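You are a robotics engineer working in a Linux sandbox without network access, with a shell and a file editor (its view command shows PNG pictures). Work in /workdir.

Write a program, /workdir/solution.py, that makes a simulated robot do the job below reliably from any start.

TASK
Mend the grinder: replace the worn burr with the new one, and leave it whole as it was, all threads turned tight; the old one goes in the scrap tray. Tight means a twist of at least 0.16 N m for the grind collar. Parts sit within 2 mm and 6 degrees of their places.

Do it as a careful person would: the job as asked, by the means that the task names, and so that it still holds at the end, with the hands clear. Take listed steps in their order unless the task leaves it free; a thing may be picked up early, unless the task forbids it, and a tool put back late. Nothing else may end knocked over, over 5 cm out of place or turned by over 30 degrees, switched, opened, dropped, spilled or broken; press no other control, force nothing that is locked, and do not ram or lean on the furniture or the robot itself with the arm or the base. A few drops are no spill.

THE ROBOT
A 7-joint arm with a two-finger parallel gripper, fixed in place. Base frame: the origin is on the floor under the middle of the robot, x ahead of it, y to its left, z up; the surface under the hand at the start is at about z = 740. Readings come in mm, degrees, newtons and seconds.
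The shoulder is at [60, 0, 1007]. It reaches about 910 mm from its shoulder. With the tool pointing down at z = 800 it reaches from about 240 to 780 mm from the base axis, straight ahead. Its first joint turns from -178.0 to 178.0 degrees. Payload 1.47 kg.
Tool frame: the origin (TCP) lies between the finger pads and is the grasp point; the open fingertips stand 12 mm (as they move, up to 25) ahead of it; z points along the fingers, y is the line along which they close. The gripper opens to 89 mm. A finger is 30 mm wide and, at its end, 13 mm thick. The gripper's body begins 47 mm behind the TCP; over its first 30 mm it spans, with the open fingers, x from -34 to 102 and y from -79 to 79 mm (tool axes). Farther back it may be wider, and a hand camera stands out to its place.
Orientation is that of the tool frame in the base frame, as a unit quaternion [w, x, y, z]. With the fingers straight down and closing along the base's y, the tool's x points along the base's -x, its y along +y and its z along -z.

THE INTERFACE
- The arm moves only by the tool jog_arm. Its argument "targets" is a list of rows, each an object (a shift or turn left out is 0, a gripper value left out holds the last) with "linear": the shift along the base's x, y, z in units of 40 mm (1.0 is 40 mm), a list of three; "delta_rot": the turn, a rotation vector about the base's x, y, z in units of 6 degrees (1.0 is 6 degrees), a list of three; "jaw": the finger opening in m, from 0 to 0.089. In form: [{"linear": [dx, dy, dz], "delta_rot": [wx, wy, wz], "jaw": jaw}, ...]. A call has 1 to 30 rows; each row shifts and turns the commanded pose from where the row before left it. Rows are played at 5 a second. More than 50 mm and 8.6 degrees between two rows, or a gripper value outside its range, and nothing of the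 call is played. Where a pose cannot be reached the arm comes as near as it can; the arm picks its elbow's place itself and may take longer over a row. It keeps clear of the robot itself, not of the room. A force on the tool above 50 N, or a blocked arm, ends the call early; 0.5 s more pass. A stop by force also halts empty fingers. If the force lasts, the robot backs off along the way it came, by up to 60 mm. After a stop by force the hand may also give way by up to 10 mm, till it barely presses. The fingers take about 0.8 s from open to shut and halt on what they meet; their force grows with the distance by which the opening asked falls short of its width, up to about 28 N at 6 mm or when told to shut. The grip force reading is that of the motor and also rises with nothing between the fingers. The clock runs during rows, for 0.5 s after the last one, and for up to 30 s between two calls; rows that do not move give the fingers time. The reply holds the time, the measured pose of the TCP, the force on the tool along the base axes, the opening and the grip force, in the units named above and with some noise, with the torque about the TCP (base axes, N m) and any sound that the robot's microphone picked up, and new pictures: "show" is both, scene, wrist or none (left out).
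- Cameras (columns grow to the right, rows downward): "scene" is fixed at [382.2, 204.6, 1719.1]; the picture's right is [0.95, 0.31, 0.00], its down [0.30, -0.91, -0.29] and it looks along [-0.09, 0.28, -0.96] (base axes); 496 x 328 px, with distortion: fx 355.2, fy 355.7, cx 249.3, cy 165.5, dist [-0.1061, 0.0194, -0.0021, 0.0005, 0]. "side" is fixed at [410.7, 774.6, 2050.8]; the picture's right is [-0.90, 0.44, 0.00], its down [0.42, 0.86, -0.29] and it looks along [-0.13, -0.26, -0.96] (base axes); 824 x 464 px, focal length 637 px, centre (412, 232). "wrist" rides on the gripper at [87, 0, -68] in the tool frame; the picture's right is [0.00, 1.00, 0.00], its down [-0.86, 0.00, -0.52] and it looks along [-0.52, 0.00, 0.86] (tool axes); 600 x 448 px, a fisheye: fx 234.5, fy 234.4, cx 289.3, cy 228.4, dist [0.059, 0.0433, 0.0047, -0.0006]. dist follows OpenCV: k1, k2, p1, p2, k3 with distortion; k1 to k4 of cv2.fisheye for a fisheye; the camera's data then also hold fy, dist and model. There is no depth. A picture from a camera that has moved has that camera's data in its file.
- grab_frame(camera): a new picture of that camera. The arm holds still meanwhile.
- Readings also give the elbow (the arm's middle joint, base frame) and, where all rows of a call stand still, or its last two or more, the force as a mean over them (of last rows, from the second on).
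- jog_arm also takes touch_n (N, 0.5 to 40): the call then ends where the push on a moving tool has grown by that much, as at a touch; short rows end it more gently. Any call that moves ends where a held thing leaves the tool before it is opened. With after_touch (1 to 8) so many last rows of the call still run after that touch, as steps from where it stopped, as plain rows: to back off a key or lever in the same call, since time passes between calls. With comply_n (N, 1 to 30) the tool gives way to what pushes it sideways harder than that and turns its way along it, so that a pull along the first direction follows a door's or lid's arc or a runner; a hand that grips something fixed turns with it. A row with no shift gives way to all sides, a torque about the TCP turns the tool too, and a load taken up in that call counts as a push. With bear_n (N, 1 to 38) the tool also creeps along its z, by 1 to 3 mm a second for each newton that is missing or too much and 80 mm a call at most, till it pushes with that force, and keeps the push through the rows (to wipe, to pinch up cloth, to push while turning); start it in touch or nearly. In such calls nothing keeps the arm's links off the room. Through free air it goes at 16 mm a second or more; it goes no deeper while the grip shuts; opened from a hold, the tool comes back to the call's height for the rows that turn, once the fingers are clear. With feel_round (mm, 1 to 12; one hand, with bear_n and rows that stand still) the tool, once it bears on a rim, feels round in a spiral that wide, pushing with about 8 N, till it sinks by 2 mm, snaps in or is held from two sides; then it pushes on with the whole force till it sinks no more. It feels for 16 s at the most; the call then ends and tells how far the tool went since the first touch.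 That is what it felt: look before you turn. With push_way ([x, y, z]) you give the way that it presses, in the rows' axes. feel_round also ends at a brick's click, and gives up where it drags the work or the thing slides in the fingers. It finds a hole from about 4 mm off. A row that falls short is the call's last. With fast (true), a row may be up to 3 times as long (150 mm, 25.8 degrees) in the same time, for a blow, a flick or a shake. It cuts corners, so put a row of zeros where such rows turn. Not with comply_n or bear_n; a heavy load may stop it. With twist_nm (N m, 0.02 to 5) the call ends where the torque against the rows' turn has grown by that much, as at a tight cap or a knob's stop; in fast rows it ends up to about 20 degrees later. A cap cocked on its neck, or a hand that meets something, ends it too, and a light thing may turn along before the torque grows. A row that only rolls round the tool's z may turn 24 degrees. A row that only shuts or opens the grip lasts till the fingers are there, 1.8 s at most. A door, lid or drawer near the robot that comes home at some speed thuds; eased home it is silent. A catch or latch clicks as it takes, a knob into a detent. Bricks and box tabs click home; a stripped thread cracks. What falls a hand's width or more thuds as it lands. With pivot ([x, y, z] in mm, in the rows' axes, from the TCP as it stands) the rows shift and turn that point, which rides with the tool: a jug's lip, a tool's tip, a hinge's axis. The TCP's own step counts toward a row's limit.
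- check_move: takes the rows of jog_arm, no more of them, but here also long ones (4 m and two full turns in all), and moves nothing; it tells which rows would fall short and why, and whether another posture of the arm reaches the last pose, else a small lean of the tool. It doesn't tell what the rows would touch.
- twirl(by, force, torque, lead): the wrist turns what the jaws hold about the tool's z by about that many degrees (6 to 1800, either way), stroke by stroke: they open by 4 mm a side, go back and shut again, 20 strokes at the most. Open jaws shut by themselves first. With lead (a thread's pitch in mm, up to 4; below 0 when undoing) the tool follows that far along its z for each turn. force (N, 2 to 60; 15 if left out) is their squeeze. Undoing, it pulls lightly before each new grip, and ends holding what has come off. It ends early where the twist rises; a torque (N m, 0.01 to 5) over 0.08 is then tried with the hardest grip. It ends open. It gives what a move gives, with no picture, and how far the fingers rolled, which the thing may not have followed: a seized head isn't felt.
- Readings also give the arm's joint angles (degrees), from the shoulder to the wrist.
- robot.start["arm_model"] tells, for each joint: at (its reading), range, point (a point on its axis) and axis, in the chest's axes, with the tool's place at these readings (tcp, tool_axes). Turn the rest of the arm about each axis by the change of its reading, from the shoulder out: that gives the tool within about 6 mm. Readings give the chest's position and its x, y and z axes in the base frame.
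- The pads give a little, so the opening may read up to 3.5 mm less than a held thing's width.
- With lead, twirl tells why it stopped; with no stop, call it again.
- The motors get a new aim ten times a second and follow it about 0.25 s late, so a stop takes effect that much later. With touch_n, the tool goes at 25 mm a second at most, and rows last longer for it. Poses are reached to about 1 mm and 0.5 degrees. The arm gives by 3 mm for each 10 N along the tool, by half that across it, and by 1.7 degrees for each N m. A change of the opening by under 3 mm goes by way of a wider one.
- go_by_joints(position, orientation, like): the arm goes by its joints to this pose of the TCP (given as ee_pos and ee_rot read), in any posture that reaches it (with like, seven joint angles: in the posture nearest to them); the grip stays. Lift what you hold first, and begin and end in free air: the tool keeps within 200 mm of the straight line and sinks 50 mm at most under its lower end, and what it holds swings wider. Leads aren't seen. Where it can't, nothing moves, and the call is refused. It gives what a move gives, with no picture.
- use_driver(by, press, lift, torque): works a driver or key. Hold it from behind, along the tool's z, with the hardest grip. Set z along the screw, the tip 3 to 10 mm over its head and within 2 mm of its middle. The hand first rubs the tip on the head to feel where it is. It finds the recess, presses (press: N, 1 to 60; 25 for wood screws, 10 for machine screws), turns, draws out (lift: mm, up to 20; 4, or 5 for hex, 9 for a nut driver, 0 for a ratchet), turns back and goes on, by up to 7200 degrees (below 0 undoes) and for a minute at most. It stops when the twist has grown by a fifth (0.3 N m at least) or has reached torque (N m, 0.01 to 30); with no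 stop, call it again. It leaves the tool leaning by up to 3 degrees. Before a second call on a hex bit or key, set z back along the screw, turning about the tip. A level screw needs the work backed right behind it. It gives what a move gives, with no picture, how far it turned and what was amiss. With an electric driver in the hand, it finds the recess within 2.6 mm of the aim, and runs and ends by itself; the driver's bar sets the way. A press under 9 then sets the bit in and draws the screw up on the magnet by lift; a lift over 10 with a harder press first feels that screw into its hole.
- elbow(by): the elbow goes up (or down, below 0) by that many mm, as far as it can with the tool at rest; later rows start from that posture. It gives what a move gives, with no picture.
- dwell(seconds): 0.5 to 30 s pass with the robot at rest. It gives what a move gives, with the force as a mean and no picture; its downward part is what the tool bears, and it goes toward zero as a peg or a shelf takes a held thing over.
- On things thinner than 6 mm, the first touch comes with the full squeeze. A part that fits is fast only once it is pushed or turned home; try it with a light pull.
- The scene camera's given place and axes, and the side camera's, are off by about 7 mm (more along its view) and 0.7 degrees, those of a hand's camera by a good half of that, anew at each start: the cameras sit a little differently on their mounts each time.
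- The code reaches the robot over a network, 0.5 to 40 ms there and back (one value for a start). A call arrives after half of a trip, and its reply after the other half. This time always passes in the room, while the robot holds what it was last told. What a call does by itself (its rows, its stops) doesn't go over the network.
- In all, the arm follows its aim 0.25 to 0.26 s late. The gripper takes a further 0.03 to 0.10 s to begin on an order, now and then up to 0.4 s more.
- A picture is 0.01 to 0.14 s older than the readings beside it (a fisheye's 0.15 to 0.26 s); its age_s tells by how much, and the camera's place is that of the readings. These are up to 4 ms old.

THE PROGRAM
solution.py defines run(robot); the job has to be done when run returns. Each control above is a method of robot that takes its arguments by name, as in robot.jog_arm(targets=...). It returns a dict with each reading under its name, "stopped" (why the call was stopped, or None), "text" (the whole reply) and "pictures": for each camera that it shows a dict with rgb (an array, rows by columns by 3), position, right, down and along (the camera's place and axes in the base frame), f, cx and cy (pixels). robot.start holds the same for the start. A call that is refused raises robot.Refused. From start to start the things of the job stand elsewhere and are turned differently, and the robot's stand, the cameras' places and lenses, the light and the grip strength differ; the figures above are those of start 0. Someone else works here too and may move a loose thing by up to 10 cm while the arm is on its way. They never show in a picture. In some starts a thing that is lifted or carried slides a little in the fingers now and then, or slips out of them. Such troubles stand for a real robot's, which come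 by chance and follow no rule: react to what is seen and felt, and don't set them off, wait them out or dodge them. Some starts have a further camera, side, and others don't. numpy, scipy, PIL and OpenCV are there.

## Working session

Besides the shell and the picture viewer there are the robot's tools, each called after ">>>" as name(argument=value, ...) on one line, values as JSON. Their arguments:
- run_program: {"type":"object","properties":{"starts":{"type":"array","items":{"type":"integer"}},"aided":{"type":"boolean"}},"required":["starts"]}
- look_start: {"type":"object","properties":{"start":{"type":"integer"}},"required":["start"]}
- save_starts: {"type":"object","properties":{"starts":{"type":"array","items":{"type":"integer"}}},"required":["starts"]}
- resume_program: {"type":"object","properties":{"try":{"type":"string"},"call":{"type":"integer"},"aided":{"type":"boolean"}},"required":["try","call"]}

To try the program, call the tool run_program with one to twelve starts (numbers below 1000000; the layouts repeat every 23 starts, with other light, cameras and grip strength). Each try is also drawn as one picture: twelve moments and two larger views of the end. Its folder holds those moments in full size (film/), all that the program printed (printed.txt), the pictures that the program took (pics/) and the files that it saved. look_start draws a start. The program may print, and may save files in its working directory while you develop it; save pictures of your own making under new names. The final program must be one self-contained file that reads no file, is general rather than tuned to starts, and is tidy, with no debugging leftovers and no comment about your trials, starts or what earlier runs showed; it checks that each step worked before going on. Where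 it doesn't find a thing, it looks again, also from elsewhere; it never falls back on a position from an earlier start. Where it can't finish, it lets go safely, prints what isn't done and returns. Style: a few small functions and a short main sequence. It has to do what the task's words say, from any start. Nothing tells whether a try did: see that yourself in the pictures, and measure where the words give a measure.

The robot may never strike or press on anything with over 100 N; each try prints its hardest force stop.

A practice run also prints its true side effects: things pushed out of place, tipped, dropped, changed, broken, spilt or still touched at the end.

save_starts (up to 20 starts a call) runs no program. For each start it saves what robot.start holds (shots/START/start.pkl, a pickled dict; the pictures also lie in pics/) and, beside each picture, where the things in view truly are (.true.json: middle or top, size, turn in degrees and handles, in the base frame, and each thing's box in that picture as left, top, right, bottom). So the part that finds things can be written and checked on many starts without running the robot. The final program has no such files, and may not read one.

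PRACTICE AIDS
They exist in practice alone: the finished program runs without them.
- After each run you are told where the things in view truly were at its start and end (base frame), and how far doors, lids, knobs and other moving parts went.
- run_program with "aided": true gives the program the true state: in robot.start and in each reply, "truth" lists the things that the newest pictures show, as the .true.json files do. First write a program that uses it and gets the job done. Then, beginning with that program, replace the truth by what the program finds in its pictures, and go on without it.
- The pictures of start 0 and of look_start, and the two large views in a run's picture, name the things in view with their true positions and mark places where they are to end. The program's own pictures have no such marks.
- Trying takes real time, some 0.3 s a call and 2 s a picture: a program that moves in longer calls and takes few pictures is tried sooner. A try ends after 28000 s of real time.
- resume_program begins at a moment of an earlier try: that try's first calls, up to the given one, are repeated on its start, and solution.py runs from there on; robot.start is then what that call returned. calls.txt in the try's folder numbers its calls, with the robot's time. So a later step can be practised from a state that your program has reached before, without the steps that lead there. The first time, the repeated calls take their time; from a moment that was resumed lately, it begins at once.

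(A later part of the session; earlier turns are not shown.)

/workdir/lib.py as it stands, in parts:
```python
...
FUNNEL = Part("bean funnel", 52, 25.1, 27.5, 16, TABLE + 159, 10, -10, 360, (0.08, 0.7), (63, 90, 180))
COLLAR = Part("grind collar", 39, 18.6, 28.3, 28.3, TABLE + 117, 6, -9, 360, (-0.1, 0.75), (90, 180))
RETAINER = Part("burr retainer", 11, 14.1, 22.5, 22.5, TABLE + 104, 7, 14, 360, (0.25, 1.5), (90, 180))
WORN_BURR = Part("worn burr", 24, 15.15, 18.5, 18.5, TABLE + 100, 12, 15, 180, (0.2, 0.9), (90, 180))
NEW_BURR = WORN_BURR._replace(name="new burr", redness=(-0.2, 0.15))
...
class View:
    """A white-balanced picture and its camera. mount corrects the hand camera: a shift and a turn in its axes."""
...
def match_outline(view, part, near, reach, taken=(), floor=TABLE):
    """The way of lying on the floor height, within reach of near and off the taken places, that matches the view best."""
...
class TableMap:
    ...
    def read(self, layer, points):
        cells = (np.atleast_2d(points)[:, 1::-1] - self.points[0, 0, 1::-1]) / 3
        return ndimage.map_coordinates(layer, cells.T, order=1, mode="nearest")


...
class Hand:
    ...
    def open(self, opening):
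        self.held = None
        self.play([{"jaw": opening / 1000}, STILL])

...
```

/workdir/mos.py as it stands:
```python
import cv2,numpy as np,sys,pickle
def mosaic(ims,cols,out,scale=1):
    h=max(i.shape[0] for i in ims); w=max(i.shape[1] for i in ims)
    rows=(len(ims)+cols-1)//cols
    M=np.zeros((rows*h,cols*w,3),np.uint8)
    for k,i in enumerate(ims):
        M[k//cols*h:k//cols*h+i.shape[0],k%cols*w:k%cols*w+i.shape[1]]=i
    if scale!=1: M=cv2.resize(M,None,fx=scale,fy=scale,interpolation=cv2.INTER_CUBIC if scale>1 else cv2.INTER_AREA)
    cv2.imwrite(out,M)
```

```bash
cd /workdir; cat src/x9.py src/ins.py src/dbg.py; cat mk.sh; cat pic.py; ls runs | tail -15; python rep.py 050 | head -150
```

```text
_play = Hand.play
_state = dict(rng=None, left=3)
def _dropping_play(self, rows, **options):
    """practice only: lets go in mid-carry, to exercise the recovery"""
    if _state['rng'] is None: _state['rng'] = np.random.default_rng(int(abs(sum(self.robot.start['ee_pos'])) * 10) + SEED)
    rng = _state['rng']
    level = np.linalg.norm(np.sum([r.get('linear', [0, 0, 0])[:2] for r in rows], axis=0)) * 40
    if self.held and not options and level > 60 and len(rows) < 22 and _state['left'] and rng.random() < 0.33:
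        _state['left'] -= 1; k = int(rng.integers(len(rows)))
        log('== HARNESS drop', self.held.name, k, len(rows))
        rows = [dict(r) for r in rows] + [dict(STILL), dict(STILL), {'jaw': 0}, STILL, STILL]
        rows[k]['jaw'] = min(0.089, (self.held_width + 14) / 1000)
    return _play(self, rows, **options)
Hand.play = _dropping_play
SEED = 1

def instrument():
    import functools
    np.set_printoptions(suppress=True, precision=1, linewidth=200)
    def fmt(r): return f'{r.score:.2f} {r.middle} {r.tilt} {r.bearing}' if isinstance(r, Match) else r
    def true(part):
        t = TRUTH.get(part.name)
        return None if t is None else (np.array([*t['centre'][:2], t['foot_top_z'][1]]), t['yaw'], t['tilt'], t['call'])
    def wrap(name):
        fn = getattr(Mender, name)
        def call(self, *a, **k):
            label = name + ' ' + ' '.join(x.name for x in a if isinstance(x, Part))
            log('>>', label, self.carried.name if self.carried else '')
            try:
                r = fn(self, *a, **k)
            except Trouble as t:
                if not getattr(t, 'said', 0): log('!! TROUBLE in', label, ':', t); t.said = 1
                raise
            if name == 'find':
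                t = true(a[0]); p = self.places[a[0]]
                log('== found', a[0].name, p, 'err', None if t is None else (p - t[0], 'yaw', t[1], 'tilt', t[2], 'call', t[3]), 'facing', round(self.facing[a[0]], 1), 'pose', r[3:5])
            if name == 'find_tumbled': t = TRUTH.get(a[0].name, {}); log('== tumbled', a[0].name, fmt(r), 'true', t.get('centre'), t.get('tilt'))
            if name == 'free_place': log('== free', r)
            if name == 'learn_grinder':
                t = true(FUNNEL); log('== axis', self.axis, None if t is None else self.axis - t[0], self.mount); log('== mount', np.r_[self.mount, self.axis].round(3).tolist())
            if name == 'look_at_tray': log('== tray', r.middle, r.filled)
            if name == 'find_slots': log('== slots', self.slots)
            return r
        setattr(Mender, name, call)
    for n in 'learn_grinder survey find look_at_tray find_slots lift free_place find_tumbled set_upright tip_over put_down insert unscrew tighten let_go take_off scrap_worn_burr put_on release uncover_and_check find_askew'.split(): wrap(n)
    def wrapf(name):
        fn = globals()[name]
        def call(*a, **k):
            r = fn(*a, **k); log('   ..', name, *[x.name if isinstance(x, Part) else x for x in a[1:4]], '->', fmt(r)); return r
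        globals()[name] = call
    for n in 'find_face cross_sight is_bare match_outline'.split(): wrapf(n)
    move0 = Hand.move
    def move(self, goal=None, **k):
        r = move0(self, goal, **k)
        if k.get('step') == 2.5 and k.get('touch_n') == 4 and self.pose[2] > goal[2] + 2.2: log('== blocked', self.held.name.split()[1], round(self.pose[2] - goal[2], 1))
        return r
    Hand.move = move
    open0 = Hand.open
    def open_(self, o):
        if self.held is COLLAR and self.reply['torque'][2] > 0.12: log('== twist', self.reply['torque'][2])
        return open0(self, o)
    Hand.open = open_


# ---------------------------------------------------------------- practice wrapper
import json as _json, time as _time, traceback as _tb
_LOG = None
TRUTH = {}
def log(*a):
    print(*a, file=_LOG); _LOG.flush()
class Spy:
    def __init__(s, robot):
        s._r, s.start, s.Refused, s.n = robot, robot.start, robot.Refused, 0
        s._truth(robot.start)
    def _truth(s, r):
        if r.get('pictures') and r.get('truth'):
            for t in r['truth']:
                if 'centre' in t: TRUTH[t['name']] = dict(t, call=s.n)
            with open('truth.jsonl', 'a') as f:
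                f.write(_json.dumps(dict(call=s.n, pos=r.get('ee_pos'), rot=r.get('ee_rot'), width=r.get('width'), truth=r['truth'])) + '\n')
    def __getattr__(s, name):
        fn = getattr(s._r, name)
        def call(**kw):
            s.n += 1
            r = fn(**kw); s._truth(r)
            opts = {k: v for k, v in kw.items() if k != 'targets'}
            head = f"#{s.n} {name} n={len(kw.get('targets', []))} {opts if opts else ''}"
            if name == 'jog_arm':
                w, x, y, z = r['ee_rot']
                a = (Rotation.from_quat([x, y, z, w]) * POINTING_DOWN.inv()).as_euler('ZYX', degrees=True)
                head += f" t={r['clock']:.1f} p={r['ee_pos']} a={a.round(1).tolist()} j7={r['joint angles'][6]} F={r.get('mean force', r['ft_force'])} T={r['torque']} w={r['width']} {(r['stopped'] or '')[:110]}"
            log(head)
            known = ('clock', 'ee_pos', 'ee_rot', 'ft_force', 'torque', 'width', 'grip_force', 'joint angles', 'elbow', 'chest', 'joints allow', 'mean force', 'stopped', 'stops so far', 'hardest press of base, trunk or arm so far: 0 ', 'taken', 'every row')
            for l in r.get('text', '').split('\n'):
                if l and not l.startswith(known): log('      |', l[:300])
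            return r
        return call
_run = run
def run(robot):
    global _LOG
    _LOG = open('log.txt', 'w'); t0 = _time.process_time()
    try:
        if 'instrument' in globals(): instrument()
        _run(Spy(robot))
    except Exception:
        log(_tb.format_exc()); print('CRASH', _tb.format_exc()[-400:])
    log('cpu', round(_time.process_time() - t0, 1))
#!/bin/bash
cd /workdir; cat "${@/#/src/}" > solution.py; python3 -m py_compile solution.py
"""python3 pic.py RUN out call call ... : the pictures of those logged calls"""
import sys,glob,cv2
from mos import mosaic
d='runs/'+sys.argv[1]
pics=sorted((f for f in glob.glob(d+'/pics/*.png') if not f.split('/')[-1].startswith('000')),key=lambda f:int(f.split('/')[-1].split('_')[0]))
calls=[int(l.split()[0][1:]) for l in open(d+'/log.txt') if l.startswith('#') and 'grab_frame' in l]
ims=[]
for c in map(int,sys.argv[3:]):
    k=min(range(len(calls)),key=lambda k:abs(calls[k]-c)); i=cv2.imread(pics[k])[:400,40:560].copy(); cv2.putText(i,str(calls[k]),(10,30),0,1,(0,255,255),2); ims.append(i)
mosaic(ims,min(3,len(ims)),sys.argv[2],0.85)
049_start41
049_start80
049_start86
050_start100
050_start101
050_start102
050_start103
050_start104
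050_start105
050_start106
050_start107
050_start108
050_start109
050_start110
050_start111
050_start100 calls 990 ax[0.1 0.1 0. ] 
     !!223 put_down  : burr retainer slipped out of fingers sv262 nocross@304 nocross@387 sv514 tumbled burr retainer 0.87 [ 84.7 404.  745.5] 180 0 true [85.0, 404.0, 745.0] 180@562 
     !!584 set_upright burr retainer : burr retainer slipped out of fingers sv597 thud@691 
     !!691 look_at_tray  : worn burr slipped out of fingers twist 0.29 | The grinder is mended, with it
050_start101 calls 1894 ax[ 0.  -0.1  0. ] 
     !!95 put_down  : bean funnel slipped out of fingers notbare@104 notbare@109 sv118 nocross@193 sv210 tumbled bean funnel 0.94 [ 47.3 522.3 766. ] 180 0 true [47.0, 523.0, 766.0] 180@258 
     !!285 tip_over bean funnel : bean funnel slipped out of fingers notbare@293 sv302 sv382 tumbled bean funnel 0.87 [347.1 429.6 767.5] 90 20 true [346.0, 430.0, 767.0] 90@430 thud@611 
     !!611 look_at_tray  : worn burr slipped out of fingers thud@654 
     !!654 put_down  : worn burr slipped out of fingers reach@658 sv666 sv750 tumbled worn burr 0.80 [331.  684.6 758.5] 90 100 true [331.0, 685.0, 763.0] 90@793 err burr[ -0.   -0.4 -25. ]@801 reach@804 
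     !!804 look_at_tray  : hand's way is blocked or out of reach sv815 sv895 tumbled worn burr 0.83 [330.7 685.  758.5] 90 100 true [331.0, 685.0, 763.0] 90@938 err burr[ -0.3   0.  -25. ]@950 thud@1070 
     !!1070 insert  : grind collar slipped out of fingers sv1083 sv1182 tumbled grind collar 0.80 [260.8 598.5 768.3] 90 130 true [260.0, 599.0, 769.0] 90@1229 sv1256 sv1336 tumbled grind collar 0.82 [315.3 457.9 768.3] 90 30 true [315.0, 458.0, 768.0] 90@1382 sv1416 sv1477 tumbled grind collar 0.94 [ 45.2 422.9 759.5] 180 0 true [45.0, 423.0, 759.0] 180@1523 
     !!1539 set_upright grind collar : grind collar slipped out of fingers sv1552 sv1648 tumbled grind collar 0.94 [ 44.3 454.2 759.5] 180 0 true [44.0, 455.0, 759.0] 180@1696 twist 0.27 | The grinder is mended, with it
050_start102 calls 738 ax[0.  0.1 0. ] thud@75 
     !!75 put_down  : bean funnel slipped out of fingers notbare@84 sv93 thud@164 
     !!164 put_down  : grind collar slipped out of fingers notbare@173 
     !!221 put_down  : burr retainer slipped out of fingers sv234 sv315 tumbled burr retainer 0.91 [-116.7  636.   762.5] 90 90 true [-117.0, 636.0, 763.0] 90@363 thud@388 
     !!388 set_upright burr retainer : burr retainer slipped out of fingers sv401 
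     !!491 insert  : new burr slipped out of fingers 
     !!512 lift new burr : new burr slipped out of fingers twist 0.29 | The grinder is mended, with it
050_start103 calls 685 ax[0.1 0.  0. ] 
     !!78 put_down  : bean funnel slipped out of fingers sv91 sv151 
     !!199 find_tumbled bean funnel : bean funnel is not to be found sv210 sv274 
     !!322 find_tumbled bean funnel : bean funnel is not to be found sv334 sv396 
     !!444 find_tumbled bean funnel : bean funnel is not to be found sv455 sv515 
     !!563 find_tumbled bean funnel : bean funnel is not to be found sv574 sv634 
     !!682 find_tumbled bean funnel : bean funnel is not to be found | Stopped, as the bean funnel is
050_start104 calls 1627 ax[0.  0.1 0. ] 
     !!274 insert  : new burr slipped out of fingers sv282 sv370 tumbled new burr 0.60 [378.9 363.7 758.5] 90 110 true [384.0, 366.0, 759.0] 90@412 sv451 sv527 tumbled new burr 0.65 [  7.5 389.4 752. ] 180 0 true [8.0, 390.0, 752.0] 180@571 
     !!582 lift new burr : fingers missed new burr sv589 sv657 tumbled new burr 0.66 [ 70.  354.6 752. ] 180 0 true [70.0, 355.0, 752.0] 180@701 twist 0.27 thud@927 
     !!927 insert  : bean funnel slipped out of fingers sv940 sv1027 
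     !!1075 find_tumbled bean funnel : bean funnel is not to be found sv1087 sv1163 
     !!1210 find_tumbled bean funnel : bean funnel is not to be found sv1222 sv1310 
     !!1358 find_tumbled bean funnel : bean funnel is not to be found sv1373 sv1456 err funnel[340.1  21.9  94. ]@1476 
     !!1484 lift bean funnel : fingers missed bean funnel sv1500 sv1576 
     !!1624 find_tumbled bean funnel : bean funnel is not to be found | Stopped, as the bean funnel is
050_start105 calls 898 ax[-0.1 -0.   0. ] thud@186 
     !!186 put_down  : burr retainer slipped out of fingers notbare@195 thud@242 
     !!242 look_at_tray  : worn burr slipped out of fingers 
     !!309 lift new burr : fingers missed new burr thud@333 
     !!333 insert  : new burr slipped out of fingers sv341 sv413 reach@431 
     !!431 find_tumbled new burr : hand's way is blocked or out of reach sv438 sv510 tumbled new burr 0.62 [174.3 738.2 758.5] 90 0 true [226.0, 126.0, 12.0] 0@552 
     !!573 set_upright new burr : place for new burr is out of reach sv580 sv660 tumbled new burr 0.67 [174.7 737.1 758.5] 90 0 true [226.0, 126.0, 12.0] 0@703 
     !!724 set_upright new burr : place for new burr is out of reach sv731 sv831 tumbled new burr 0.67 [174.2 737.7 758.5] 90 0 true [226.0, 126.0, 12.0] 0@874 
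     !!895 set_upright new burr : place for new burr is out of reach | Stopped, as the place for the 
050_start106 calls 910 ax[0.3 0.2 0. ] nocross@51 
     !!161 put_down  : grind collar slipped out of fingers sv174 thud@346 
     !!346 put_down  : burr retainer slipped out of fingers notbare@355 notbare@360 notbare@365 thud@416 
     !!416 put_down  : worn burr slipped out of fingers sv428 sv512 tumbled worn burr 0.77 [311.5 607.6 758.5] 90 100 true [311.0, 607.0, 763.0] 90@556 err burr[  0.5   0.6 -25. ]@562 sv579 
     !!603 look_at_tray  : scrap tray is not to be found notbare@608 notbare@613 
     !!613 free_place worn burr : there is no free place for worn burr thud, thud, thud, thud@614 sv622 sv634 sv646 sv658 sv670 
     !!682 look_at_tray  : scrap tray is not to be found sv685 sv697 sv709 sv721 sv733 sv745 
     !!757 look_at_tray  : scrap tray is not to be found sv760 sv772 sv784 sv796 sv808 sv820 
     !!832 look_at_tray  : scrap tray is not to be found sv835 sv847 sv859 sv871 sv883 sv895 
     !!907 look_at_tray  : scrap tray is not to be found | Stopped, as the scrap tray is 
050_start107 calls 1446 ax[-0.1  0.2  0. ] nocross@63 
     !!144 put_down  : bean funnel slipped out of fingers notbare@153 notbare@158 notbare@163 sv176 sv260 tumbled bean funnel 0.86 [-72.3 535.1 766. ] 180 0 true [-72.0, 535.0, 766.0] 180@308 reach@337 thud@419 
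     !!419 put_down  : grind collar slipped out of fingers notbare@428 thud@480 
     !!480 put_down  : burr retainer slipped out of fingers notbare@489 
     !!589 insert  : new burr slipped out of fingers reach@591 reach@592 reach@593 reach@641 
     !!641 insert  : hand's way is blocked or out of reach 
     !!1058 free_place new burr : there is no free place for new burr thud@1059 reach@1062 sv1066 sv1134 tumbled new burr 0.77 [320.6 632.2 752. ] 180 0 true [321.0, 633.0, 752.0] 180@1178 twist 0.27 | The grinder is mended, with it
050_start108 calls 623 ax[-0. -0.  0.] thud@156 
     !!156 put_down  : grind collar slipped out of fingers notbare@165 
     !!217 put_down  : burr retainer slipped out of fingers sv230 thud@313 
     !!313 put_down  : burr retainer slipped out of fingers blocked burr 9.0@408 twist 0.27 | The grinder is mended, with it
050_start109 calls 885 ax[0.2 0.  0. ] 
     !!237 lift worn burr : worn burr slipped out of fingers twist 0.3 thud@476 
     !!476 insert  : bean funnel slipped out of fingers notbare@485 notbare@490 notbare@495 sv504 nocross@543 nocross@555 nocross@601 nocross@613 sv626 tumbled bean funnel 0.91 [ 30.2 468.9 766. ] 180 0 true [30.0, 469.0, 768.0] 175@674 thud@757 
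     !!757 insert  : bean funnel slipped out of fingers notbare@766 sv775 | The grinder is mended, with it
050_start110 calls 703 ax[ 0.2 -0.2  0. ] 
     !!115 put_down  : bean funnel slipped out of fingers notbare@124 notbare@129 
     !!202 put_down  : grind collar slipped out of fingers sv215 twist 0.3 blocked funnel 6.7@678 | The grinder is mended, with it
050_start111 calls 585 ax[ 0.2 -0.   0. ] thud@358 
     !!358 insert  : grind collar slipped out of fingers notbare@367 nocross@382 sv391 twist 0.29 | The grinder is mended, with it
```

```bash
cd /workdir; sed -n '/^#78 /,/^#160 /p' runs/050_start103/log.txt | grep -v check_move | cut -c1-220 | head -120
```

```text
#78 jog_arm n=13  t=79.4 p=[-7.2, 498.4, 935.5] a=[-37.0, -0.2, 0.1] j7=-42.4 F=[-0.03, 0.01, -0.05] T=[-0.01, -0.01, -0.03] w=0.0 
!! TROUBLE in put_down  : the bean funnel slipped out of the fingers
>> let_go  bean funnel
>> release  bean funnel
#79 jog_arm n=2  t=80.9 p=[-7.2, 498.4, 935.5] a=[-37.0, -0.2, 0.1] j7=-42.4 F=[0.3, -0.19, -0.1] T=[-0.01, -0.01, 0.03] w=75.0 
#80 jog_arm n=4  t=82.2 p=[-7.3, 498.3, 964.5] a=[-37.0, -0.1, 0.1] j7=-43.0 F=[-0.2, -0.5, 1.5] T=[0.0, 0.0, -0.04] w=75.0 
#81 jog_arm n=4 {'touch_n': 15} t=84.0 p=[-7.8, 498.1, 997.6] a=[-37.0, -0.2, 0.1] j7=-43.4 F=[0.4, -0.2, -0.3] T=[0.01, -0.01, -0.04] w=75.0 
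#82 jog_arm n=1  t=84.8 p=[-7.4, 499.2, 997.4] a=[-37.0, -0.2, 0.1] j7=-43.4 F=[-0.5, -0.7, -0.7] T=[0.01, 0.02, -0.01] w=75.0 
>> take_off bean funnel 
>> free_place bean funnel 
#85 jog_arm n=6  t=86.5 p=[4.2, 412.5, 996.8] a=[-82.8, 0.4, -0.1] j7=-4.0 F=[0.7, -0.1, -0.7] T=[0.02, -0.03, 0.01] w=75.0 
#86 jog_arm n=2  t=87.4 p=[4.1, 412.9, 997.0] a=[-82.6, 0.3, -0.1] j7=-4.1 F=[0.22, 0.34, -0.1] T=[0.0, 0.02, -0.01] w=75.0 
#87 grab_frame n=0 {'camera': 'wrist'}
   .. is_bare [ -5.9 498.  740. ] -> True
== free (array([ -5.9, 498. , 792. ]), np.float64(-37.46065089227477))
>> find bean funnel 
#89 jog_arm n=1  t=88.1 p=[4.1, 412.9, 997.0] a=[-82.6, 0.3, -0.1] j7=-4.1 F=[0.6, 0.9, 0.4] T=[0.05, 0.01, 0.03] w=75.0 
#90 jog_arm n=2  t=89.0 p=[4.1, 412.9, 997.0] a=[-82.6, 0.3, -0.1] j7=-4.1 F=[-0.07, -0.21, 0.02] T=[0.01, 0.0, -0.02] w=75.0 
#91 grab_frame n=0 {'camera': 'wrist'}
   .. find_face bean funnel [ -7.2 498.4 792. ] 130 -> None
>> survey  
#93 jog_arm n=16  t=92.9 p=[119.7, 478.6, 1050.4] a=[152.7, -0.0, 0.4] j7=110.4 F=[-0.5, 0.7, 0.1] T=[-0.02, 0.0, 0.03] w=75.0 
#94 jog_arm n=2  t=93.8 p=[119.5, 478.6, 1050.6] a=[152.9, -0.1, 0.2] j7=110.3 F=[0.05, -0.03, 0.02] T=[-0.01, 0.01, -0.01] w=75.0 
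#95 grab_frame n=0 {'camera': 'wrist'}
#97 jog_arm n=14  t=97.1 p=[119.6, 478.8, 1050.3] a=[-97.1, 0.0, 0.3] j7=0.5 F=[-0.1, -0.4, 0.8] T=[0.02, 0.04, -0.03] w=75.0 
#98 jog_arm n=2  t=98.0 p=[119.6, 478.8, 1050.3] a=[-97.3, 0.0, 0.3] j7=0.6 F=[-0.09, -0.09, 0.09] T=[0.01, 0.02, -0.01] w=75.0 
#99 grab_frame n=0 {'camera': 'wrist'}
#101 jog_arm n=14  t=101.4 p=[119.2, 478.8, 1050.6] a=[13.0, -0.0, 0.3] j7=-110.0 F=[1.7, 1.3, 1.0] T=[-0.02, 0.0, -0.01] w=75.0 
#102 jog_arm n=2  t=102.3 p=[119.3, 478.9, 1050.7] a=[12.9, -0.0, 0.3] j7=-109.8 F=[0.27, -0.15, -0.05] T=[-0.04, 0.04, -0.02] w=75.0 
#103 grab_frame n=0 {'camera': 'wrist'}
#105 jog_arm n=14  t=105.8 p=[87.7, 422.1, 999.1] a=[-94.0, -0.1, 0.2] j7=-5.7 F=[0.7, 0.7, 0.3] T=[0.02, 0.03, 0.0] w=75.0 
#106 jog_arm n=2  t=106.7 p=[87.7, 422.1, 999.0] a=[-93.8, -0.2, 0.2] j7=-5.8 F=[-0.14, -0.01, 0.03] T=[0.0, 0.0, 0.0] w=75.0 
#107 grab_frame n=0 {'camera': 'wrist'}
   .. find_face bean funnel [ 96.1 510.  792. ] 130 -> None
#109 jog_arm n=3  t=108.0 p=[109.6, 478.9, 999.4] a=[-96.0, -0.2, 0.1] j7=0.9 F=[0.1, -0.4, -1.2] T=[0.0, -0.03, 0.01] w=75.0 
#110 jog_arm n=2  t=108.9 p=[109.4, 478.8, 999.4] a=[-96.0, -0.1, 0.2] j7=1.0 F=[-0.03, -0.01, 0.19] T=[0.0, 0.01, 0.0] w=75.0 
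#111 grab_frame n=0 {'camera': 'wrist'}
   .. find_face bean funnel [120.1 567.  792. ] 130 -> None
#113 jog_arm n=4  t=110.5 p=[219.5, 475.3, 999.2] a=[-108.6, -0.2, 0.1] j7=2.5 F=[0.2, 1.5, -0.9] T=[0.01, -0.01, -0.03] w=75.0 
#114 jog_arm n=2  t=111.4 p=[219.0, 475.5, 999.5] a=[-108.6, -0.2, 0.1] j7=2.5 F=[0.23, -0.2, 0.01] T=[0.0, 0.02, -0.02] w=75.0 
#115 grab_frame n=0 {'camera': 'wrist'}
   .. find_face bean funnel [249.1 558.  792. ] 130 -> None
#117 jog_arm n=3  t=112.7 p=[243.2, 532.1, 999.0] a=[-109.0, -0.3, 0.2] j7=6.7 F=[0.7, -0.2, 0.1] T=[-0.05, 0.01, -0.02] w=75.0 
#118 jog_arm n=2  t=113.6 p=[243.1, 531.9, 999.2] a=[-109.0, -0.2, 0.3] j7=6.7 F=[-0.08, 0.34, 0.04] T=[0.0, -0.03, 0.01] w=75.0 
#119 grab_frame n=0 {'camera': 'wrist'}
   .. find_face bean funnel [273.1 615.  792. ] 130 -> None
#121 jog_arm n=3  t=114.9 p=[281.2, 450.8, 998.3] a=[-116.2, 0.0, 0.0] j7=2.2 F=[0.3, 0.4, 0.3] T=[0.01, 0.0, 0.03] w=75.0 
#122 jog_arm n=2  t=115.8 p=[281.0, 451.0, 999.2] a=[-116.2, 0.0, 0.0] j7=2.2 F=[-0.09, -0.09, 0.14] T=[0.02, 0.02, -0.01] w=75.0 
#123 grab_frame n=0 {'camera': 'wrist'}
   .. find_face bean funnel [321.1 531.  792. ] 130 -> None
#125 jog_arm n=2  t=117.0 p=[306.5, 503.4, 997.5] a=[-116.2, -0.2, 0.0] j7=5.9 F=[-0.6, 0.4, -1.0] T=[0.0, 0.01, 0.0] w=75.0 
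#126 jog_arm n=2  t=117.9 p=[306.6, 503.1, 997.8] a=[-116.2, 0.0, 0.0] j7=5.9 F=[0.43, 0.0, 0.09] T=[-0.04, 0.0, 0.01] w=75.0 
#127 grab_frame n=0 {'camera': 'wrist'}
   .. find_face bean funnel [348.1 582.  792. ] 130 -> None
#129 jog_arm n=6  t=119.7 p=[169.7, 394.5, 998.6] a=[-105.8, 0.2, 0.1] j7=-6.4 F=[-0.9, -0.6, 0.7] T=[-0.01, -0.04, -0.01] w=75.0 
#130 jog_arm n=2  t=120.6 p=[169.9, 395.0, 999.0] a=[-105.8, 0.1, 0.1] j7=-6.5 F=[0.14, 0.24, -0.07] T=[0.02, -0.02, 0.0] w=75.0 
#131 grab_frame n=0 {'camera': 'wrist'}
   .. find_face bean funnel [195.1 480.  792. ] 130 -> None
#133 jog_arm n=3  t=121.9 p=[139.7, 458.7, 998.6] a=[-100.0, -0.2, 0.0] j7=-0.9 F=[-1.4, -0.7, 0.0] T=[0.01, 0.01, -0.02] w=75.0 
#134 jog_arm n=2  t=122.8 p=[139.9, 458.2, 998.6] a=[-100.1, -0.2, 0.0] j7=-1.0 F=[0.03, 0.16, -0.16] T=[0.02, 0.02, 0.03] w=75.0 
#135 grab_frame n=0 {'camera': 'wrist'}
   .. find_face bean funnel [157.6 545.  792. ] 130 -> None
#137 jog_arm n=4  t=124.2 p=[44.7, 391.5, 997.5] a=[-88.4, -0.2, 0.2] j7=-10.5 F=[0.6, -0.5, 1.3] T=[0.0, -0.02, -0.03] w=75.0 
#138 jog_arm n=2  t=125.1 p=[45.2, 392.1, 997.9] a=[-88.4, -0.3, -0.0] j7=-10.5 F=[0.08, -0.31, -0.06] T=[0.0, 0.02, -0.01] w=75.0 
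#139 grab_frame n=0 {'camera': 'wrist'}
   .. find_face bean funnel [ 45.1 480.  792. ] 130 -> None
#141 jog_arm n=3  t=126.3 p=[77.5, 326.7, 998.4] a=[-93.2, 0.2, -0.0] j7=-14.9 F=[-0.1, 0.3, -0.5] T=[0.03, 0.01, 0.03] w=75.0 
#142 jog_arm n=2  t=127.2 p=[77.3, 327.2, 998.5] a=[-93.2, 0.0, 0.2] j7=-14.8 F=[-0.22, -0.09, 0.01] T=[0.04, 0.0, 0.0] w=75.0 
#143 grab_frame n=0 {'camera': 'wrist'}
   .. find_face bean funnel [ 82.6 415.1 792. ] 130 -> None
#145 jog_arm n=2  t=128.3 p=[137.3, 329.9, 999.5] a=[-103.4, 0.1, -0.1] j7=-11.9 F=[0.1, -0.9, 0.1] T=[-0.02, 0.02, 0.02] w=75.0 
#146 jog_arm n=2  t=129.2 p=[136.8, 329.7, 999.2] a=[-103.3, 0.0, 0.0] j7=-11.9 F=[0.19, -0.29, -0.14] T=[-0.02, 0.01, 0.0] w=75.0 
#147 grab_frame n=0 {'camera': 'wrist'}
   .. find_face bean funnel [157.6 415.1 792. ] 130 -> None
#149 jog_arm n=3  t=130.6 p=[108.8, 394.7, 997.6] a=[-97.1, 0.2, 0.1] j7=-8.6 F=[-1.0, 1.1, -1.1] T=[0.02, 0.02, 0.01] w=75.0 
#150 jog_arm n=2  t=131.5 p=[109.0, 394.3, 997.8] a=[-97.2, 0.2, 0.1] j7=-8.6 F=[-0.13, 0.07, -0.41] T=[-0.01, -0.02, -0.01] w=75.0 
#151 grab_frame n=0 {'camera': 'wrist'}
   .. find_face bean funnel [120.1 480.  899. ] 26 -> None
   .. find_face bean funnel [120.1 480.  911. ] 26 -> None
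   .. find_face bean funnel [120.1 480.  792. ] 130 -> None
>> survey  
#153 jog_arm n=14  t=135.1 p=[118.7, 479.9, 1049.8] a=[152.9, -0.1, 0.0] j7=110.7 F=[-0.2, -0.3, 0.1] T=[0.05, -0.02, -0.01] w=75.0 
#154 jog_arm n=2  t=136.0 p=[119.0, 479.7, 1049.8] a=[153.2, 0.0, 0.0] j7=110.5 F=[0.09, 0.0, 0.04] T=[0.03, -0.02, 0.04] w=75.0 
#155 grab_frame n=0 {'camera': 'wrist'}
#157 jog_arm n=14  t=139.3 p=[120.3, 478.8, 1049.5] a=[-96.9, -0.2, 0.0] j7=0.4 F=[0.4, -0.7, 0.2] T=[0.06, -0.03, 0.0] w=75.0 
#158 jog_arm n=2  t=140.3 p=[120.4, 478.7, 1049.8] a=[-97.1, -0.1, 0.1] j7=0.5 F=[-0.13, -0.1, -0.21] T=[0.0, 0.02, 0.0] w=75.0 
#159 grab_frame n=0 {'camera': 'wrist'}
```

```bash
cd /workdir; python pic.py 050_start103 v/a.png 95 99 103 151 107 131; sed -n '/^#160 /,/^#200 /p' runs/050_start103/log.txt | grep -v '^#' | cut -c1-200; python - <<'E'
import json
L=[json.loads(l) for l in open('/workdir/runs/050_start103/truth.jsonl')]
for l in L:
    if l['call'] in (99,151):
        for t in l['truth']:
            if 'funnel' in t['name']: print(l['call'],t)
E
```

```text
>> find_askew bean funnel 
   .. match_outline bean funnel [120.1 480.  899. ] 25 -> 0.62 [126.7 481.1 876.7] 45 200
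>> find_tumbled bean funnel 
   .. match_outline bean funnel [  -7.3  502.8 1067.9] 70 -> 0.00 [ 49.5 468.5 766.1] 63 120
   .. match_outline bean funnel [  93.6  513.1 1069.3] 70 -> 0.22 [ 84.8 445.7 767.5] 90 290
   .. match_outline bean funnel [ 118.8  569.5 1069.6] 70 -> 0.17 [ 91.3 581.3 766.1] 63 350
   .. match_outline bean funnel [ 247.8  562.1 1069.6] 70 -> 0.11 [310.5 534.7 766.1] 63 340
   .. match_outline bean funnel [ 272.6  618.2 1069.4] 70 -> 0.13 [258.9 557.4 766.1] 63 150
   .. match_outline bean funnel [ 321.2  532.7 1069.6] 70 -> 0.10 [320.3 538.6 766.1] 63 240
   .. match_outline bean funnel [ 346.8  584.8 1068.1] 70 -> 0.16 [323.3 545.6 766.1] 63 240
   .. match_outline bean funnel [ 194.7  482.5 1069.5] 70 -> 0.10 [157.6 496.2 767.5] 90 190
   .. match_outline bean funnel [ 156.   548.  1068.8] 70 -> 0.22 [ 94.5 547.  767.5] 90 0
   .. match_outline bean funnel [  42.6  483.4 1067.9] 70 -> 0.11 [ 85.5 458.1 767.5] 90 20
   .. match_outline bean funnel [  82.3  418.1 1069. ] 70 -> 0.17 [ 83.3 463.  767.5] 90 30
   .. match_outline bean funnel [ 157.8  418.2 1069.7] 70 -> 0.13 [157.8 462.3 766.1] 63 150
   .. match_outline bean funnel [ 120.2  484.4 1068.5] 70 -> 0.36 [131.  442.3 766.1] 63 200
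   .. match_outline bean funnel [131.  442.3 766.1] 15 -> 0.21 [133.9 442.3 766.1] 63 100
   .. match_outline bean funnel [133.9 442.3 766.1] 4 -> 0.08 [136.1 442.7 767.5] 90 130
   .. match_outline bean funnel [ 94.5 547.  767.5] 15 -> 0.16 [ 98.4 547.1 767.5] 90 0
   .. match_outline bean funnel [ 98.4 547.1 767.5] 4 -> 0.03 [101.3 549.3 767.5] 90 260
   .. match_outline bean funnel [ 84.8 445.7 767.5] 15 -> 0.17 [ 83.8 455.6 766.1] 63 30
   .. match_outline bean funnel [ 83.8 455.6 766.1] 4 -> 0.14 [ 83.7 458.5 767.5] 90 10
   .. match_outline bean funnel [ 91.3 581.3 766.1] 15 -> 0.14 [ 92.3 584.3 766.1] 63 350
   .. match_outline bean funnel [ 92.3 584.3 766.1] 4 -> 0.00 [ 89.7 586.4 767.5] 90 0
!! TROUBLE in find_tumbled bean funnel : the bean funnel is not to be found
>> let_go  
99 {'name': 'bean funnel', 'centre': [124.0, 479.0, 880.0], 'size': [55.0, 55.0, 52.0], 'yaw': -27.0, 'tilt': 75, 'foot_top_z': [839.0, 920.0]}
151 {'name': 'bean funnel', 'centre': [124.0, 479.0, 880.0], 'size': [55.0, 55.0, 52.0], 'yaw': -27.0, 'tilt': 75, 'foot_top_z': [839.0, 920.0]}
```

View /workdir/v/a.png

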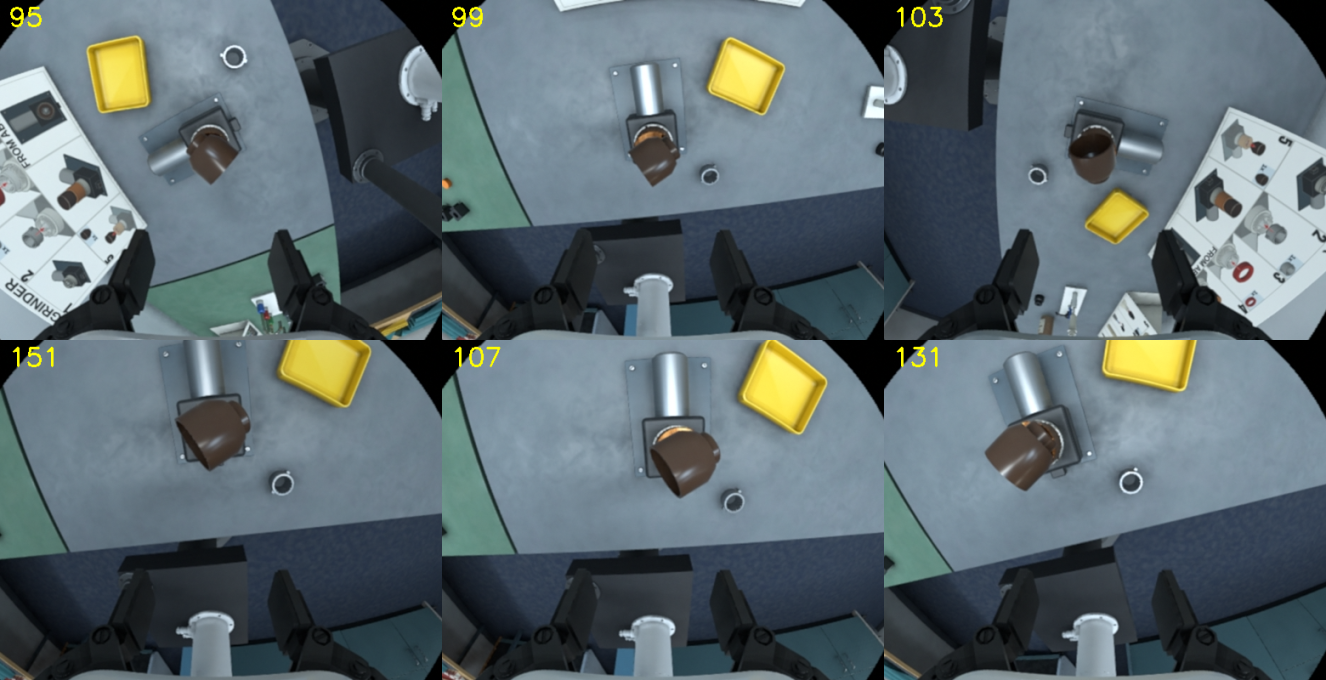

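```bash
cd /workdir; cat t38.py; cat t42.py | head -40; grep -c "find_askew" runs/04[789]_*/log.txt runs/050_*/log.txt | grep -v ':0'; sed -n '/^#1456 /,/^#1485 /p' runs/050_start104/log.txt | grep -v '^#' | cut -c1-200
```

```text
from lib import *
import glob,json,re,sys,pickle,ast
def load(f):
    d=json.load(open(f[:-4]+'.json')); d['rgb']=cv2.imread(f)[...,::-1].copy(); return d
PARTS={p.name:p for p in (FUNNEL,COLLAR,RETAINER,WORN_BURR,NEW_BURR)}
out=[]
for d in sorted(sum((glob.glob(f'runs/{b}_*') for b in sys.argv[1:]),[])):
    pics=sorted((f for f in glob.glob(d+'/pics/*.png') if not f.split('/')[-1].startswith('000')),key=lambda f:int(f.split('/')[-1].split('_')[0]))
    L=open(d+'/log.txt').read().split('\n'); k=-1; mount=None
    assert len(pics)==sum('grab_frame' in l for l in L if l.startswith('#')),d
    T={j['call']:j for j in map(json.loads,open(d+'/truth.jsonl'))}
    for l in L:
        if l.startswith('#') and 'jog_arm' in l: tcp=np.array(ast.literal_eval(re.search(r'p=(\[.*?\])',l)[1]))
        if l.startswith('#') and 'grab_frame' in l: k+=1; call=int(l.split()[0][1:])
        if l.startswith('== mount'): mount=np.array(ast.literal_eval(l[9:]))[:6]
        m=re.match(r'   \.\. cross_sight (.*?) \[(.*?)\] -> (.*)',l)
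        if m:
            t=next((t for t in T[call]['truth'] if t['name']==m[1] and 'centre' in t),None)
            out.append(dict(run=d[5:],call=call,part=m[1],place=np.array(m[2].split(),float),ok=m[3]!='None',pic={**load(pics[k]),'tcp':tcp},mount=mount,
                true=None if t is None else np.array([*t['centre'][:2],t['foot_top_z'][1],t['tilt']])))
pickle.dump(out,open('cross_'+'_'.join(sys.argv[1:])+'.pkl','wb')); print(len(out))
from lib import *
import pickle,glob,json,ast,re
np.set_printoptions(suppress=True,precision=2,linewidth=200)
PARTS={p.name:p for p in (FUNNEL,COLLAR,RETAINER,WORN_BURR,NEW_BURR)}
D=sum((pickle.load(open(f,'rb')) for f in glob.glob('cross_*.pkl')),[])
print([(e['run'],e['call']) for e in D if (cross_sight(View(e['pic'],e['mount']),PARTS[e['part']],e['place']) is not None)!=e['ok']])
for lo in (.15,.1,.08,.06):
    F=FUNNEL._replace(redness=(lo,.7))
    print(lo,[(round(m.score,2),m.tilt) for m in (match_outline(View(p,mt),F,c,15) for p,mt,c in pickle.load(open('funnel180.pkl','rb')))])
d='runs/048_start161'; L=open(d+'/log.txt').read().split('\n')
pics=sorted((f for f in glob.glob(d+'/pics/*.png') if not f.split('/')[-1].startswith('000')),key=lambda f:int(f.split('/')[-1].split('_')[0])); k=-1
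for l in L:
    if l.startswith('#') and 'jog_arm' in l: tcp=np.array(ast.literal_eval(re.search(r'p=(\[.*?\])',l)[1]))
    if l.startswith('== mount'): mount=np.array(ast.literal_eval(l[9:]))[:6]
    if l.startswith('#') and 'grab_frame' in l:
        k+=1; n=int(l.split()[0][1:])
        if 670<n<736:
            pic=json.load(open(pics[k][:-4]+'.json')); pic['rgb']=cv2.imread(pics[k])[...,::-1].copy(); pic['tcp']=tcp; v=View(pic,mount)
            ms=[match_outline(v,FUNNEL._replace(redness=(lo,.7)),v.origin,70,[np.array([220,530,0.])]) for lo in (.15,.08)]
            print(n,[(round(m.score,2),m.middle[:2].round(),m.tilt) for m in ms])
runs/048_start161/log.txt:5
runs/049_start146/log.txt:1
runs/050_start100/log.txt:1
runs/050_start101/log.txt:6
runs/050_start102/log.txt:1
runs/050_start103/log.txt:5
runs/050_start104/log.txt:5
runs/050_start107/log.txt:1
runs/050_start109/log.txt:1
   .. find_face bean funnel [169.9 481.3 792. ] 12 -> [169.9 481.3 779.3]
>> survey  
>> find_askew bean funnel 
   .. match_outline bean funnel [170.  480.1 899. ] 25 -> 0.71 [170.1 479.9 877.5] 35 270
== found bean funnel [170.1 479.9 907. ] err (array([340.1,  21.9,  94. ]), 'yaw', 54.0, 'tilt', 63, 'call', 1472) facing 0.2 pose [-68.1   0. ]
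>> lift bean funnel 
!! TROUBLE in lift bean funnel : the fingers missed the bean funnel
>> let_go  
```

```bash
cd /workdir; cat src/head.py src/vision.py src/motion.py src/job.py > lib.py; cat > t43.py <<'E'
from lib import *
import glob,json,re,sys,pickle,ast
np.set_printoptions(suppress=True,precision=1,linewidth=200)
def load(f):
    d=json.load(open(f[:-4]+'.json')); d['rgb']=cv2.imread(f)[...,::-1].copy(); return d
PARTS={p.name:p for p in (FUNNEL,COLLAR,RETAINER,WORN_BURR,NEW_BURR)}
out=[]
for d in sorted(sum((glob.glob(f'runs/{b}_*') for b in sys.argv[1:]),[])):
    pics=sorted((f for f in glob.glob(d+'/pics/*.png') if not f.split('/')[-1].startswith('000')),key=lambda f:int(f.split('/')[-1].split('_')[0]))
    L=open(d+'/log.txt').read().split('\n'); k=-1; mount=None; want=None
    T={j['call']:j for j in map(json.loads,open(d+'/truth.jsonl'))}
    for l in L:
        if l.startswith('#') and 'jog_arm' in l: tcp=np.array(ast.literal_eval(re.search(r'p=(\[.*?\])',l)[1]))
        if l.startswith('== mount'): mount=np.array(ast.literal_eval(l[9:]))
        if l.startswith('>> find_askew'): want=next(p for n,p in PARTS.items() if l[14:].startswith(n))
        if l.startswith('#') and 'grab_frame' in l:
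            k+=1; call=int(l.split()[0][1:])
            if want:
                v=View({**load(pics[k]),'tcp':tcp},mount[:6])
                t=next((t for t in T[call]['truth'] if t['name']==want.name and 'centre' in t),{})
                ms=[match_outline(v,want._replace(tilts=tl),mount[6:],25,floor=want.seat-want.height) for tl in ((15,25,35,45),(60,75,90))]
                print(d[5:],call,want.name,[(round(m.score,2),m.middle-mount[6:],m.tilt,m.bearing) for m in ms],'true',t.get('centre'),t.get('tilt'),t.get('yaw'))
                want=None
E
python t43.py 048 049 050
```

```text
048_start161 545 bean funnel [(np.float32(0.61), array([ -2. , -10.5, -22.7]), 15, 50), (np.float32(0.8), array([ -0. ,  -0. , -24.5]), 90, 180)] true [-23.0, 484.0, 768.0] 90 -8.0
048_start161 752 bean funnel [(np.float32(0.58), array([  0.9,  -8.5, -22.7]), 15, 140), (np.float32(0.81), array([ -0.1,   0. , -24.5]), 90, 180)] true [46.0, 497.0, 766.0] 180 -135.0
048_start161 880 bean funnel [(np.float32(0.62), array([ -2. , -10.5, -22.7]), 15, 50), (np.float32(0.8), array([ -0.1,  -1. , -24.5]), 90, 180)] true [46.0, 497.0, 766.0] 180 -135.0
048_start161 1084 bean funnel [(np.float32(0.61), array([ -3. ,  -9.5, -22.7]), 15, 40), (np.float32(0.81), array([ -0.1,  -0. , -24.5]), 90, 180)] true [70.0, 483.0, 767.0] 63 -53.0
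048_start161 1257 bean funnel [(np.float32(0.35), array([  2.5,   4.6, -22.3]), 45, 30), (np.float32(0.44), array([  7.3,   3.8, -25.3]), 75, 20)] true [87.0, 599.0, 767.0] 63 -144.0
049_start146 493 grind collar [(np.float32(0.86), array([-13.5,  -7.5, -51.4]), 25, 210), (np.float32(0.76), array([-15.1,  -8.1, -46.7]), 60, 210)] true [206.0, 422.0, 850.0] 39 -10.0
050_start100 530 burr retainer [(np.float32(0.61), array([  5. ,  -5. , -46.2]), 45, 240), (np.float32(0.75), array([  4. ,  -3.8, -43.8]), 60, 240)] true [85.0, 404.0, 745.0] 180 -137.0
050_start101 226 bean funnel [(np.float32(0.2), array([-13.7,  -4.2, -22.3]), 45, 340), (np.float32(0.31), array([  5.6,  -0.7, -25.3]), 75, 340)] true [47.0, 523.0, 766.0] 180 153.0
050_start101 398 bean funnel [(np.float32(0.25), array([  1.9,   4.8, -22.3]), 45, 70), (np.float32(0.34), array([  6.6,  -1.7, -25.3]), 75, 340)] true [346.0, 430.0, 767.0] 90 -70.0
050_start101 1198 grind collar [(np.float32(0.67), array([ -0.9,  -9.3, -51.4]), 25, 50), (np.float32(0.8), array([  9.5,   0.3, -48.6]), 75, 0)] true [260.0, 599.0, 769.0] 90 -136.0
050_start101 1352 grind collar [(np.float32(0.45), array([  0. ,  -8.9, -51.4]), 25, 270), (np.float32(0.72), array([  0. ,   3.1, -52.7]), 90, 90)] true [315.0, 458.0, 768.0] 90 -64.0
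050_start101 1493 grind collar [(np.float32(0.46), array([-10.4,  -4.5, -54.8]), 15, 90), (np.float32(0.71), array([  0.1,   3.1, -52.7]), 90, 90)] true [45.0, 423.0, 759.0] 180 65.0
050_start101 1664 grind collar [(np.float32(0.66), array([-10.2,   0.3, -47.2]), 45, 180), (np.float32(0.81), array([ -8.4,   0.2, -48.6]), 75, 180)] true [44.0, 455.0, 759.0] 180 68.0
050_start102 331 burr retainer [(np.float32(0.6), array([  6. ,   5. , -46.2]), 45, 310), (np.float32(0.78), array([ -3. ,  -2. , -43.8]), 60, 280)] true [-117.0, 636.0, 763.0] 90 178.0
050_start103 167 bean funnel [(np.float32(0.62), array([  6.6,   1.1, -22.3]), 45, 200), (np.float32(0.75), array([  3.8,  -0.9, -25.3]), 75, 210)] true [124.0, 479.0, 880.0] 75 -27.0
050_start103 290 bean funnel [(np.float32(0.61), array([  6.7,   0.3, -22.3]), 45, 190), (np.float32(0.76), array([  5.8,   1.2, -24.5]), 90, 210)] true [124.0, 479.0, 880.0] 75 -27.0
050_start103 412 bean funnel [(np.float32(0.6), array([  6.7,   0.2, -22.3]), 45, 190), (np.float32(0.75), array([  4.8,   0.1, -24.5]), 90, 210)] true [124.0, 479.0, 880.0] 75 -27.0
050_start103 531 bean funnel [(np.float32(0.61), array([  6.7,   0.2, -22.3]), 45, 190), (np.float32(0.77), array([  3.9,  -0.8, -25.3]), 75, 210)] true [124.0, 479.0, 880.0] 75 -27.0
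050_start103 650 bean funnel [(np.float32(0.61), array([  6.6,   0.2, -22.3]), 45, 190), (np.float32(0.77), array([  4.8,   0.2, -24.5]), 90, 210)] true [124.0, 479.0, 880.0] 75 -27.0
050_start104 1043 bean funnel [(np.float32(0.69), array([ -0. ,  -1.1, -22.3]), 45, 270), (np.float32(0.81), array([ -0. ,  -1.1, -24.5]), 90, 180)] true [-170.0, 458.0, 767.0] 63 54.0
050_start104 1179 bean funnel [(np.float32(0.69), array([  1. ,  -1.1, -22.3]), 45, 270), (np.float32(0.81), array([  0. ,  -1.1, -24.5]), 90, 0)] true [-170.0, 458.0, 767.0] 63 54.0
050_start104 1326 bean funnel [(np.float32(0.69), array([  0. ,  -1.2, -22.3]), 45, 270), (np.float32(0.81), array([  0. ,  -1.1, -24.5]), 90, 0)] true [-170.0, 458.0, 767.0] 63 54.0
050_start104 1472 bean funnel [(np.float32(0.71), array([  0.1,  -0.2, -21.5]), 35, 270), (np.float32(0.81), array([  1. ,  -1.1, -25.3]), 75, 0)] true [-170.0, 458.0, 767.0] 63 54.0
050_start104 1592 bean funnel [(np.float32(0.54), array([  0.1,  -5. , -22.3]), 45, 260), (np.float32(0.64), array([  5.8,  -2.1, -24.5]), 90, 0)] true [-170.0, 458.0, 767.0] 63 54.0
050_start107 276 bean funnel [(np.float32(0.63), array([  3. ,  -0.6, -22.3]), 45, 10), (np.float32(0.82), array([  1.1,   0.3, -24.5]), 90, 0)] true [-72.0, 535.0, 766.0] 180 161.0
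050_start109 642 bean funnel [(np.float32(0.27), array([ -1.8,   1.7, -22.3]), 45, 120), (np.float32(0.38), array([ -6.6,  -3.9, -25.3]), 75, 210)] true [30.0, 469.0, 768.0] 175 133.0
```

```bash
cd /workdir; sed -i "s|print(d\[5:\],call,want.name,.*|u=UNDER[want]; print(d[5:],call,want.name,[round(float(m.score),2) for m in ms],'under',find_face(v,u,np.r_[mount[6:8],u.seat],6),'true',t.get('centre'),t.get('tilt'))|" t43.py; python t43.py 048 049 050
```

```text
048_start161 545 bean funnel [0.61, 0.8] under [220.4 529.6 856.7] true [-23.0, 484.0, 768.0] 90
048_start161 752 bean funnel [0.58, 0.81] under [220.3 529.6 856.6] true [46.0, 497.0, 766.0] 180
048_start161 880 bean funnel [0.62, 0.8] under [220.5 529.6 857.2] true [46.0, 497.0, 766.0] 180
048_start161 1084 bean funnel [0.61, 0.81] under [220.4 529.5 856.7] true [70.0, 483.0, 767.0] 63
048_start161 1257 bean funnel [0.35, 0.44] under [220.1 530.1 857.5] true [87.0, 599.0, 767.0] 63
049_start146 493 grind collar [0.86, 0.76] under None true [206.0, 422.0, 850.0] 39
050_start100 530 burr retainer [0.61, 0.75] under None true [85.0, 404.0, 745.0] 180
050_start101 226 bean funnel [0.2, 0.31] under [170.4 529.9 856.6] true [47.0, 523.0, 766.0] 180
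050_start101 398 bean funnel [0.25, 0.34] under [170.3 529.9 856.6] true [346.0, 430.0, 767.0] 90
050_start101 1198 grind collar [0.67, 0.8] under [170.3 529.8 841.6] true [260.0, 599.0, 769.0] 90
050_start101 1352 grind collar [0.45, 0.72] under [170.  530.  844.2] true [315.0, 458.0, 768.0] 90
050_start101 1493 grind collar [0.46, 0.71] under [170.1 530.  843.8] true [45.0, 423.0, 759.0] 180
050_start101 1664 grind collar [0.66, 0.81] under [170.4 529.5 841.3] true [44.0, 455.0, 759.0] 180
050_start102 331 burr retainer [0.6, 0.78] under None true [-117.0, 636.0, 763.0] 90
050_start103 167 bean funnel [0.62, 0.75] under None true [124.0, 479.0, 880.0] 75
050_start103 290 bean funnel [0.61, 0.76] under None true [124.0, 479.0, 880.0] 75
050_start103 412 bean funnel [0.6, 0.75] under None true [124.0, 479.0, 880.0] 75
050_start103 531 bean funnel [0.61, 0.77] under None true [124.0, 479.0, 880.0] 75
050_start103 650 bean funnel [0.61, 0.77] under None true [124.0, 479.0, 880.0] 75
050_start104 1043 bean funnel [0.69, 0.81] under [170.1 479.8 854.9] true [-170.0, 458.0, 767.0] 63
050_start104 1179 bean funnel [0.69, 0.81] under [170.  479.9 854.8] true [-170.0, 458.0, 767.0] 63
050_start104 1326 bean funnel [0.69, 0.81] under [170.1 479.8 854.8] true [-170.0, 458.0, 767.0] 63
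050_start104 1472 bean funnel [0.71, 0.81] under [169.9 480.  855. ] true [-170.0, 458.0, 767.0] 63
050_start104 1592 bean funnel [0.54, 0.64] under [170.3 480.  855.4] true [-170.0, 458.0, 767.0] 63
050_start107 276 bean funnel [0.63, 0.82] under [ 70.3 529.7 853.9] true [-72.0, 535.0, 766.0] 180
050_start109 642 bean funnel [0.27, 0.38] under [120.  430.  856.8] true [30.0, 469.0, 768.0] 175
```

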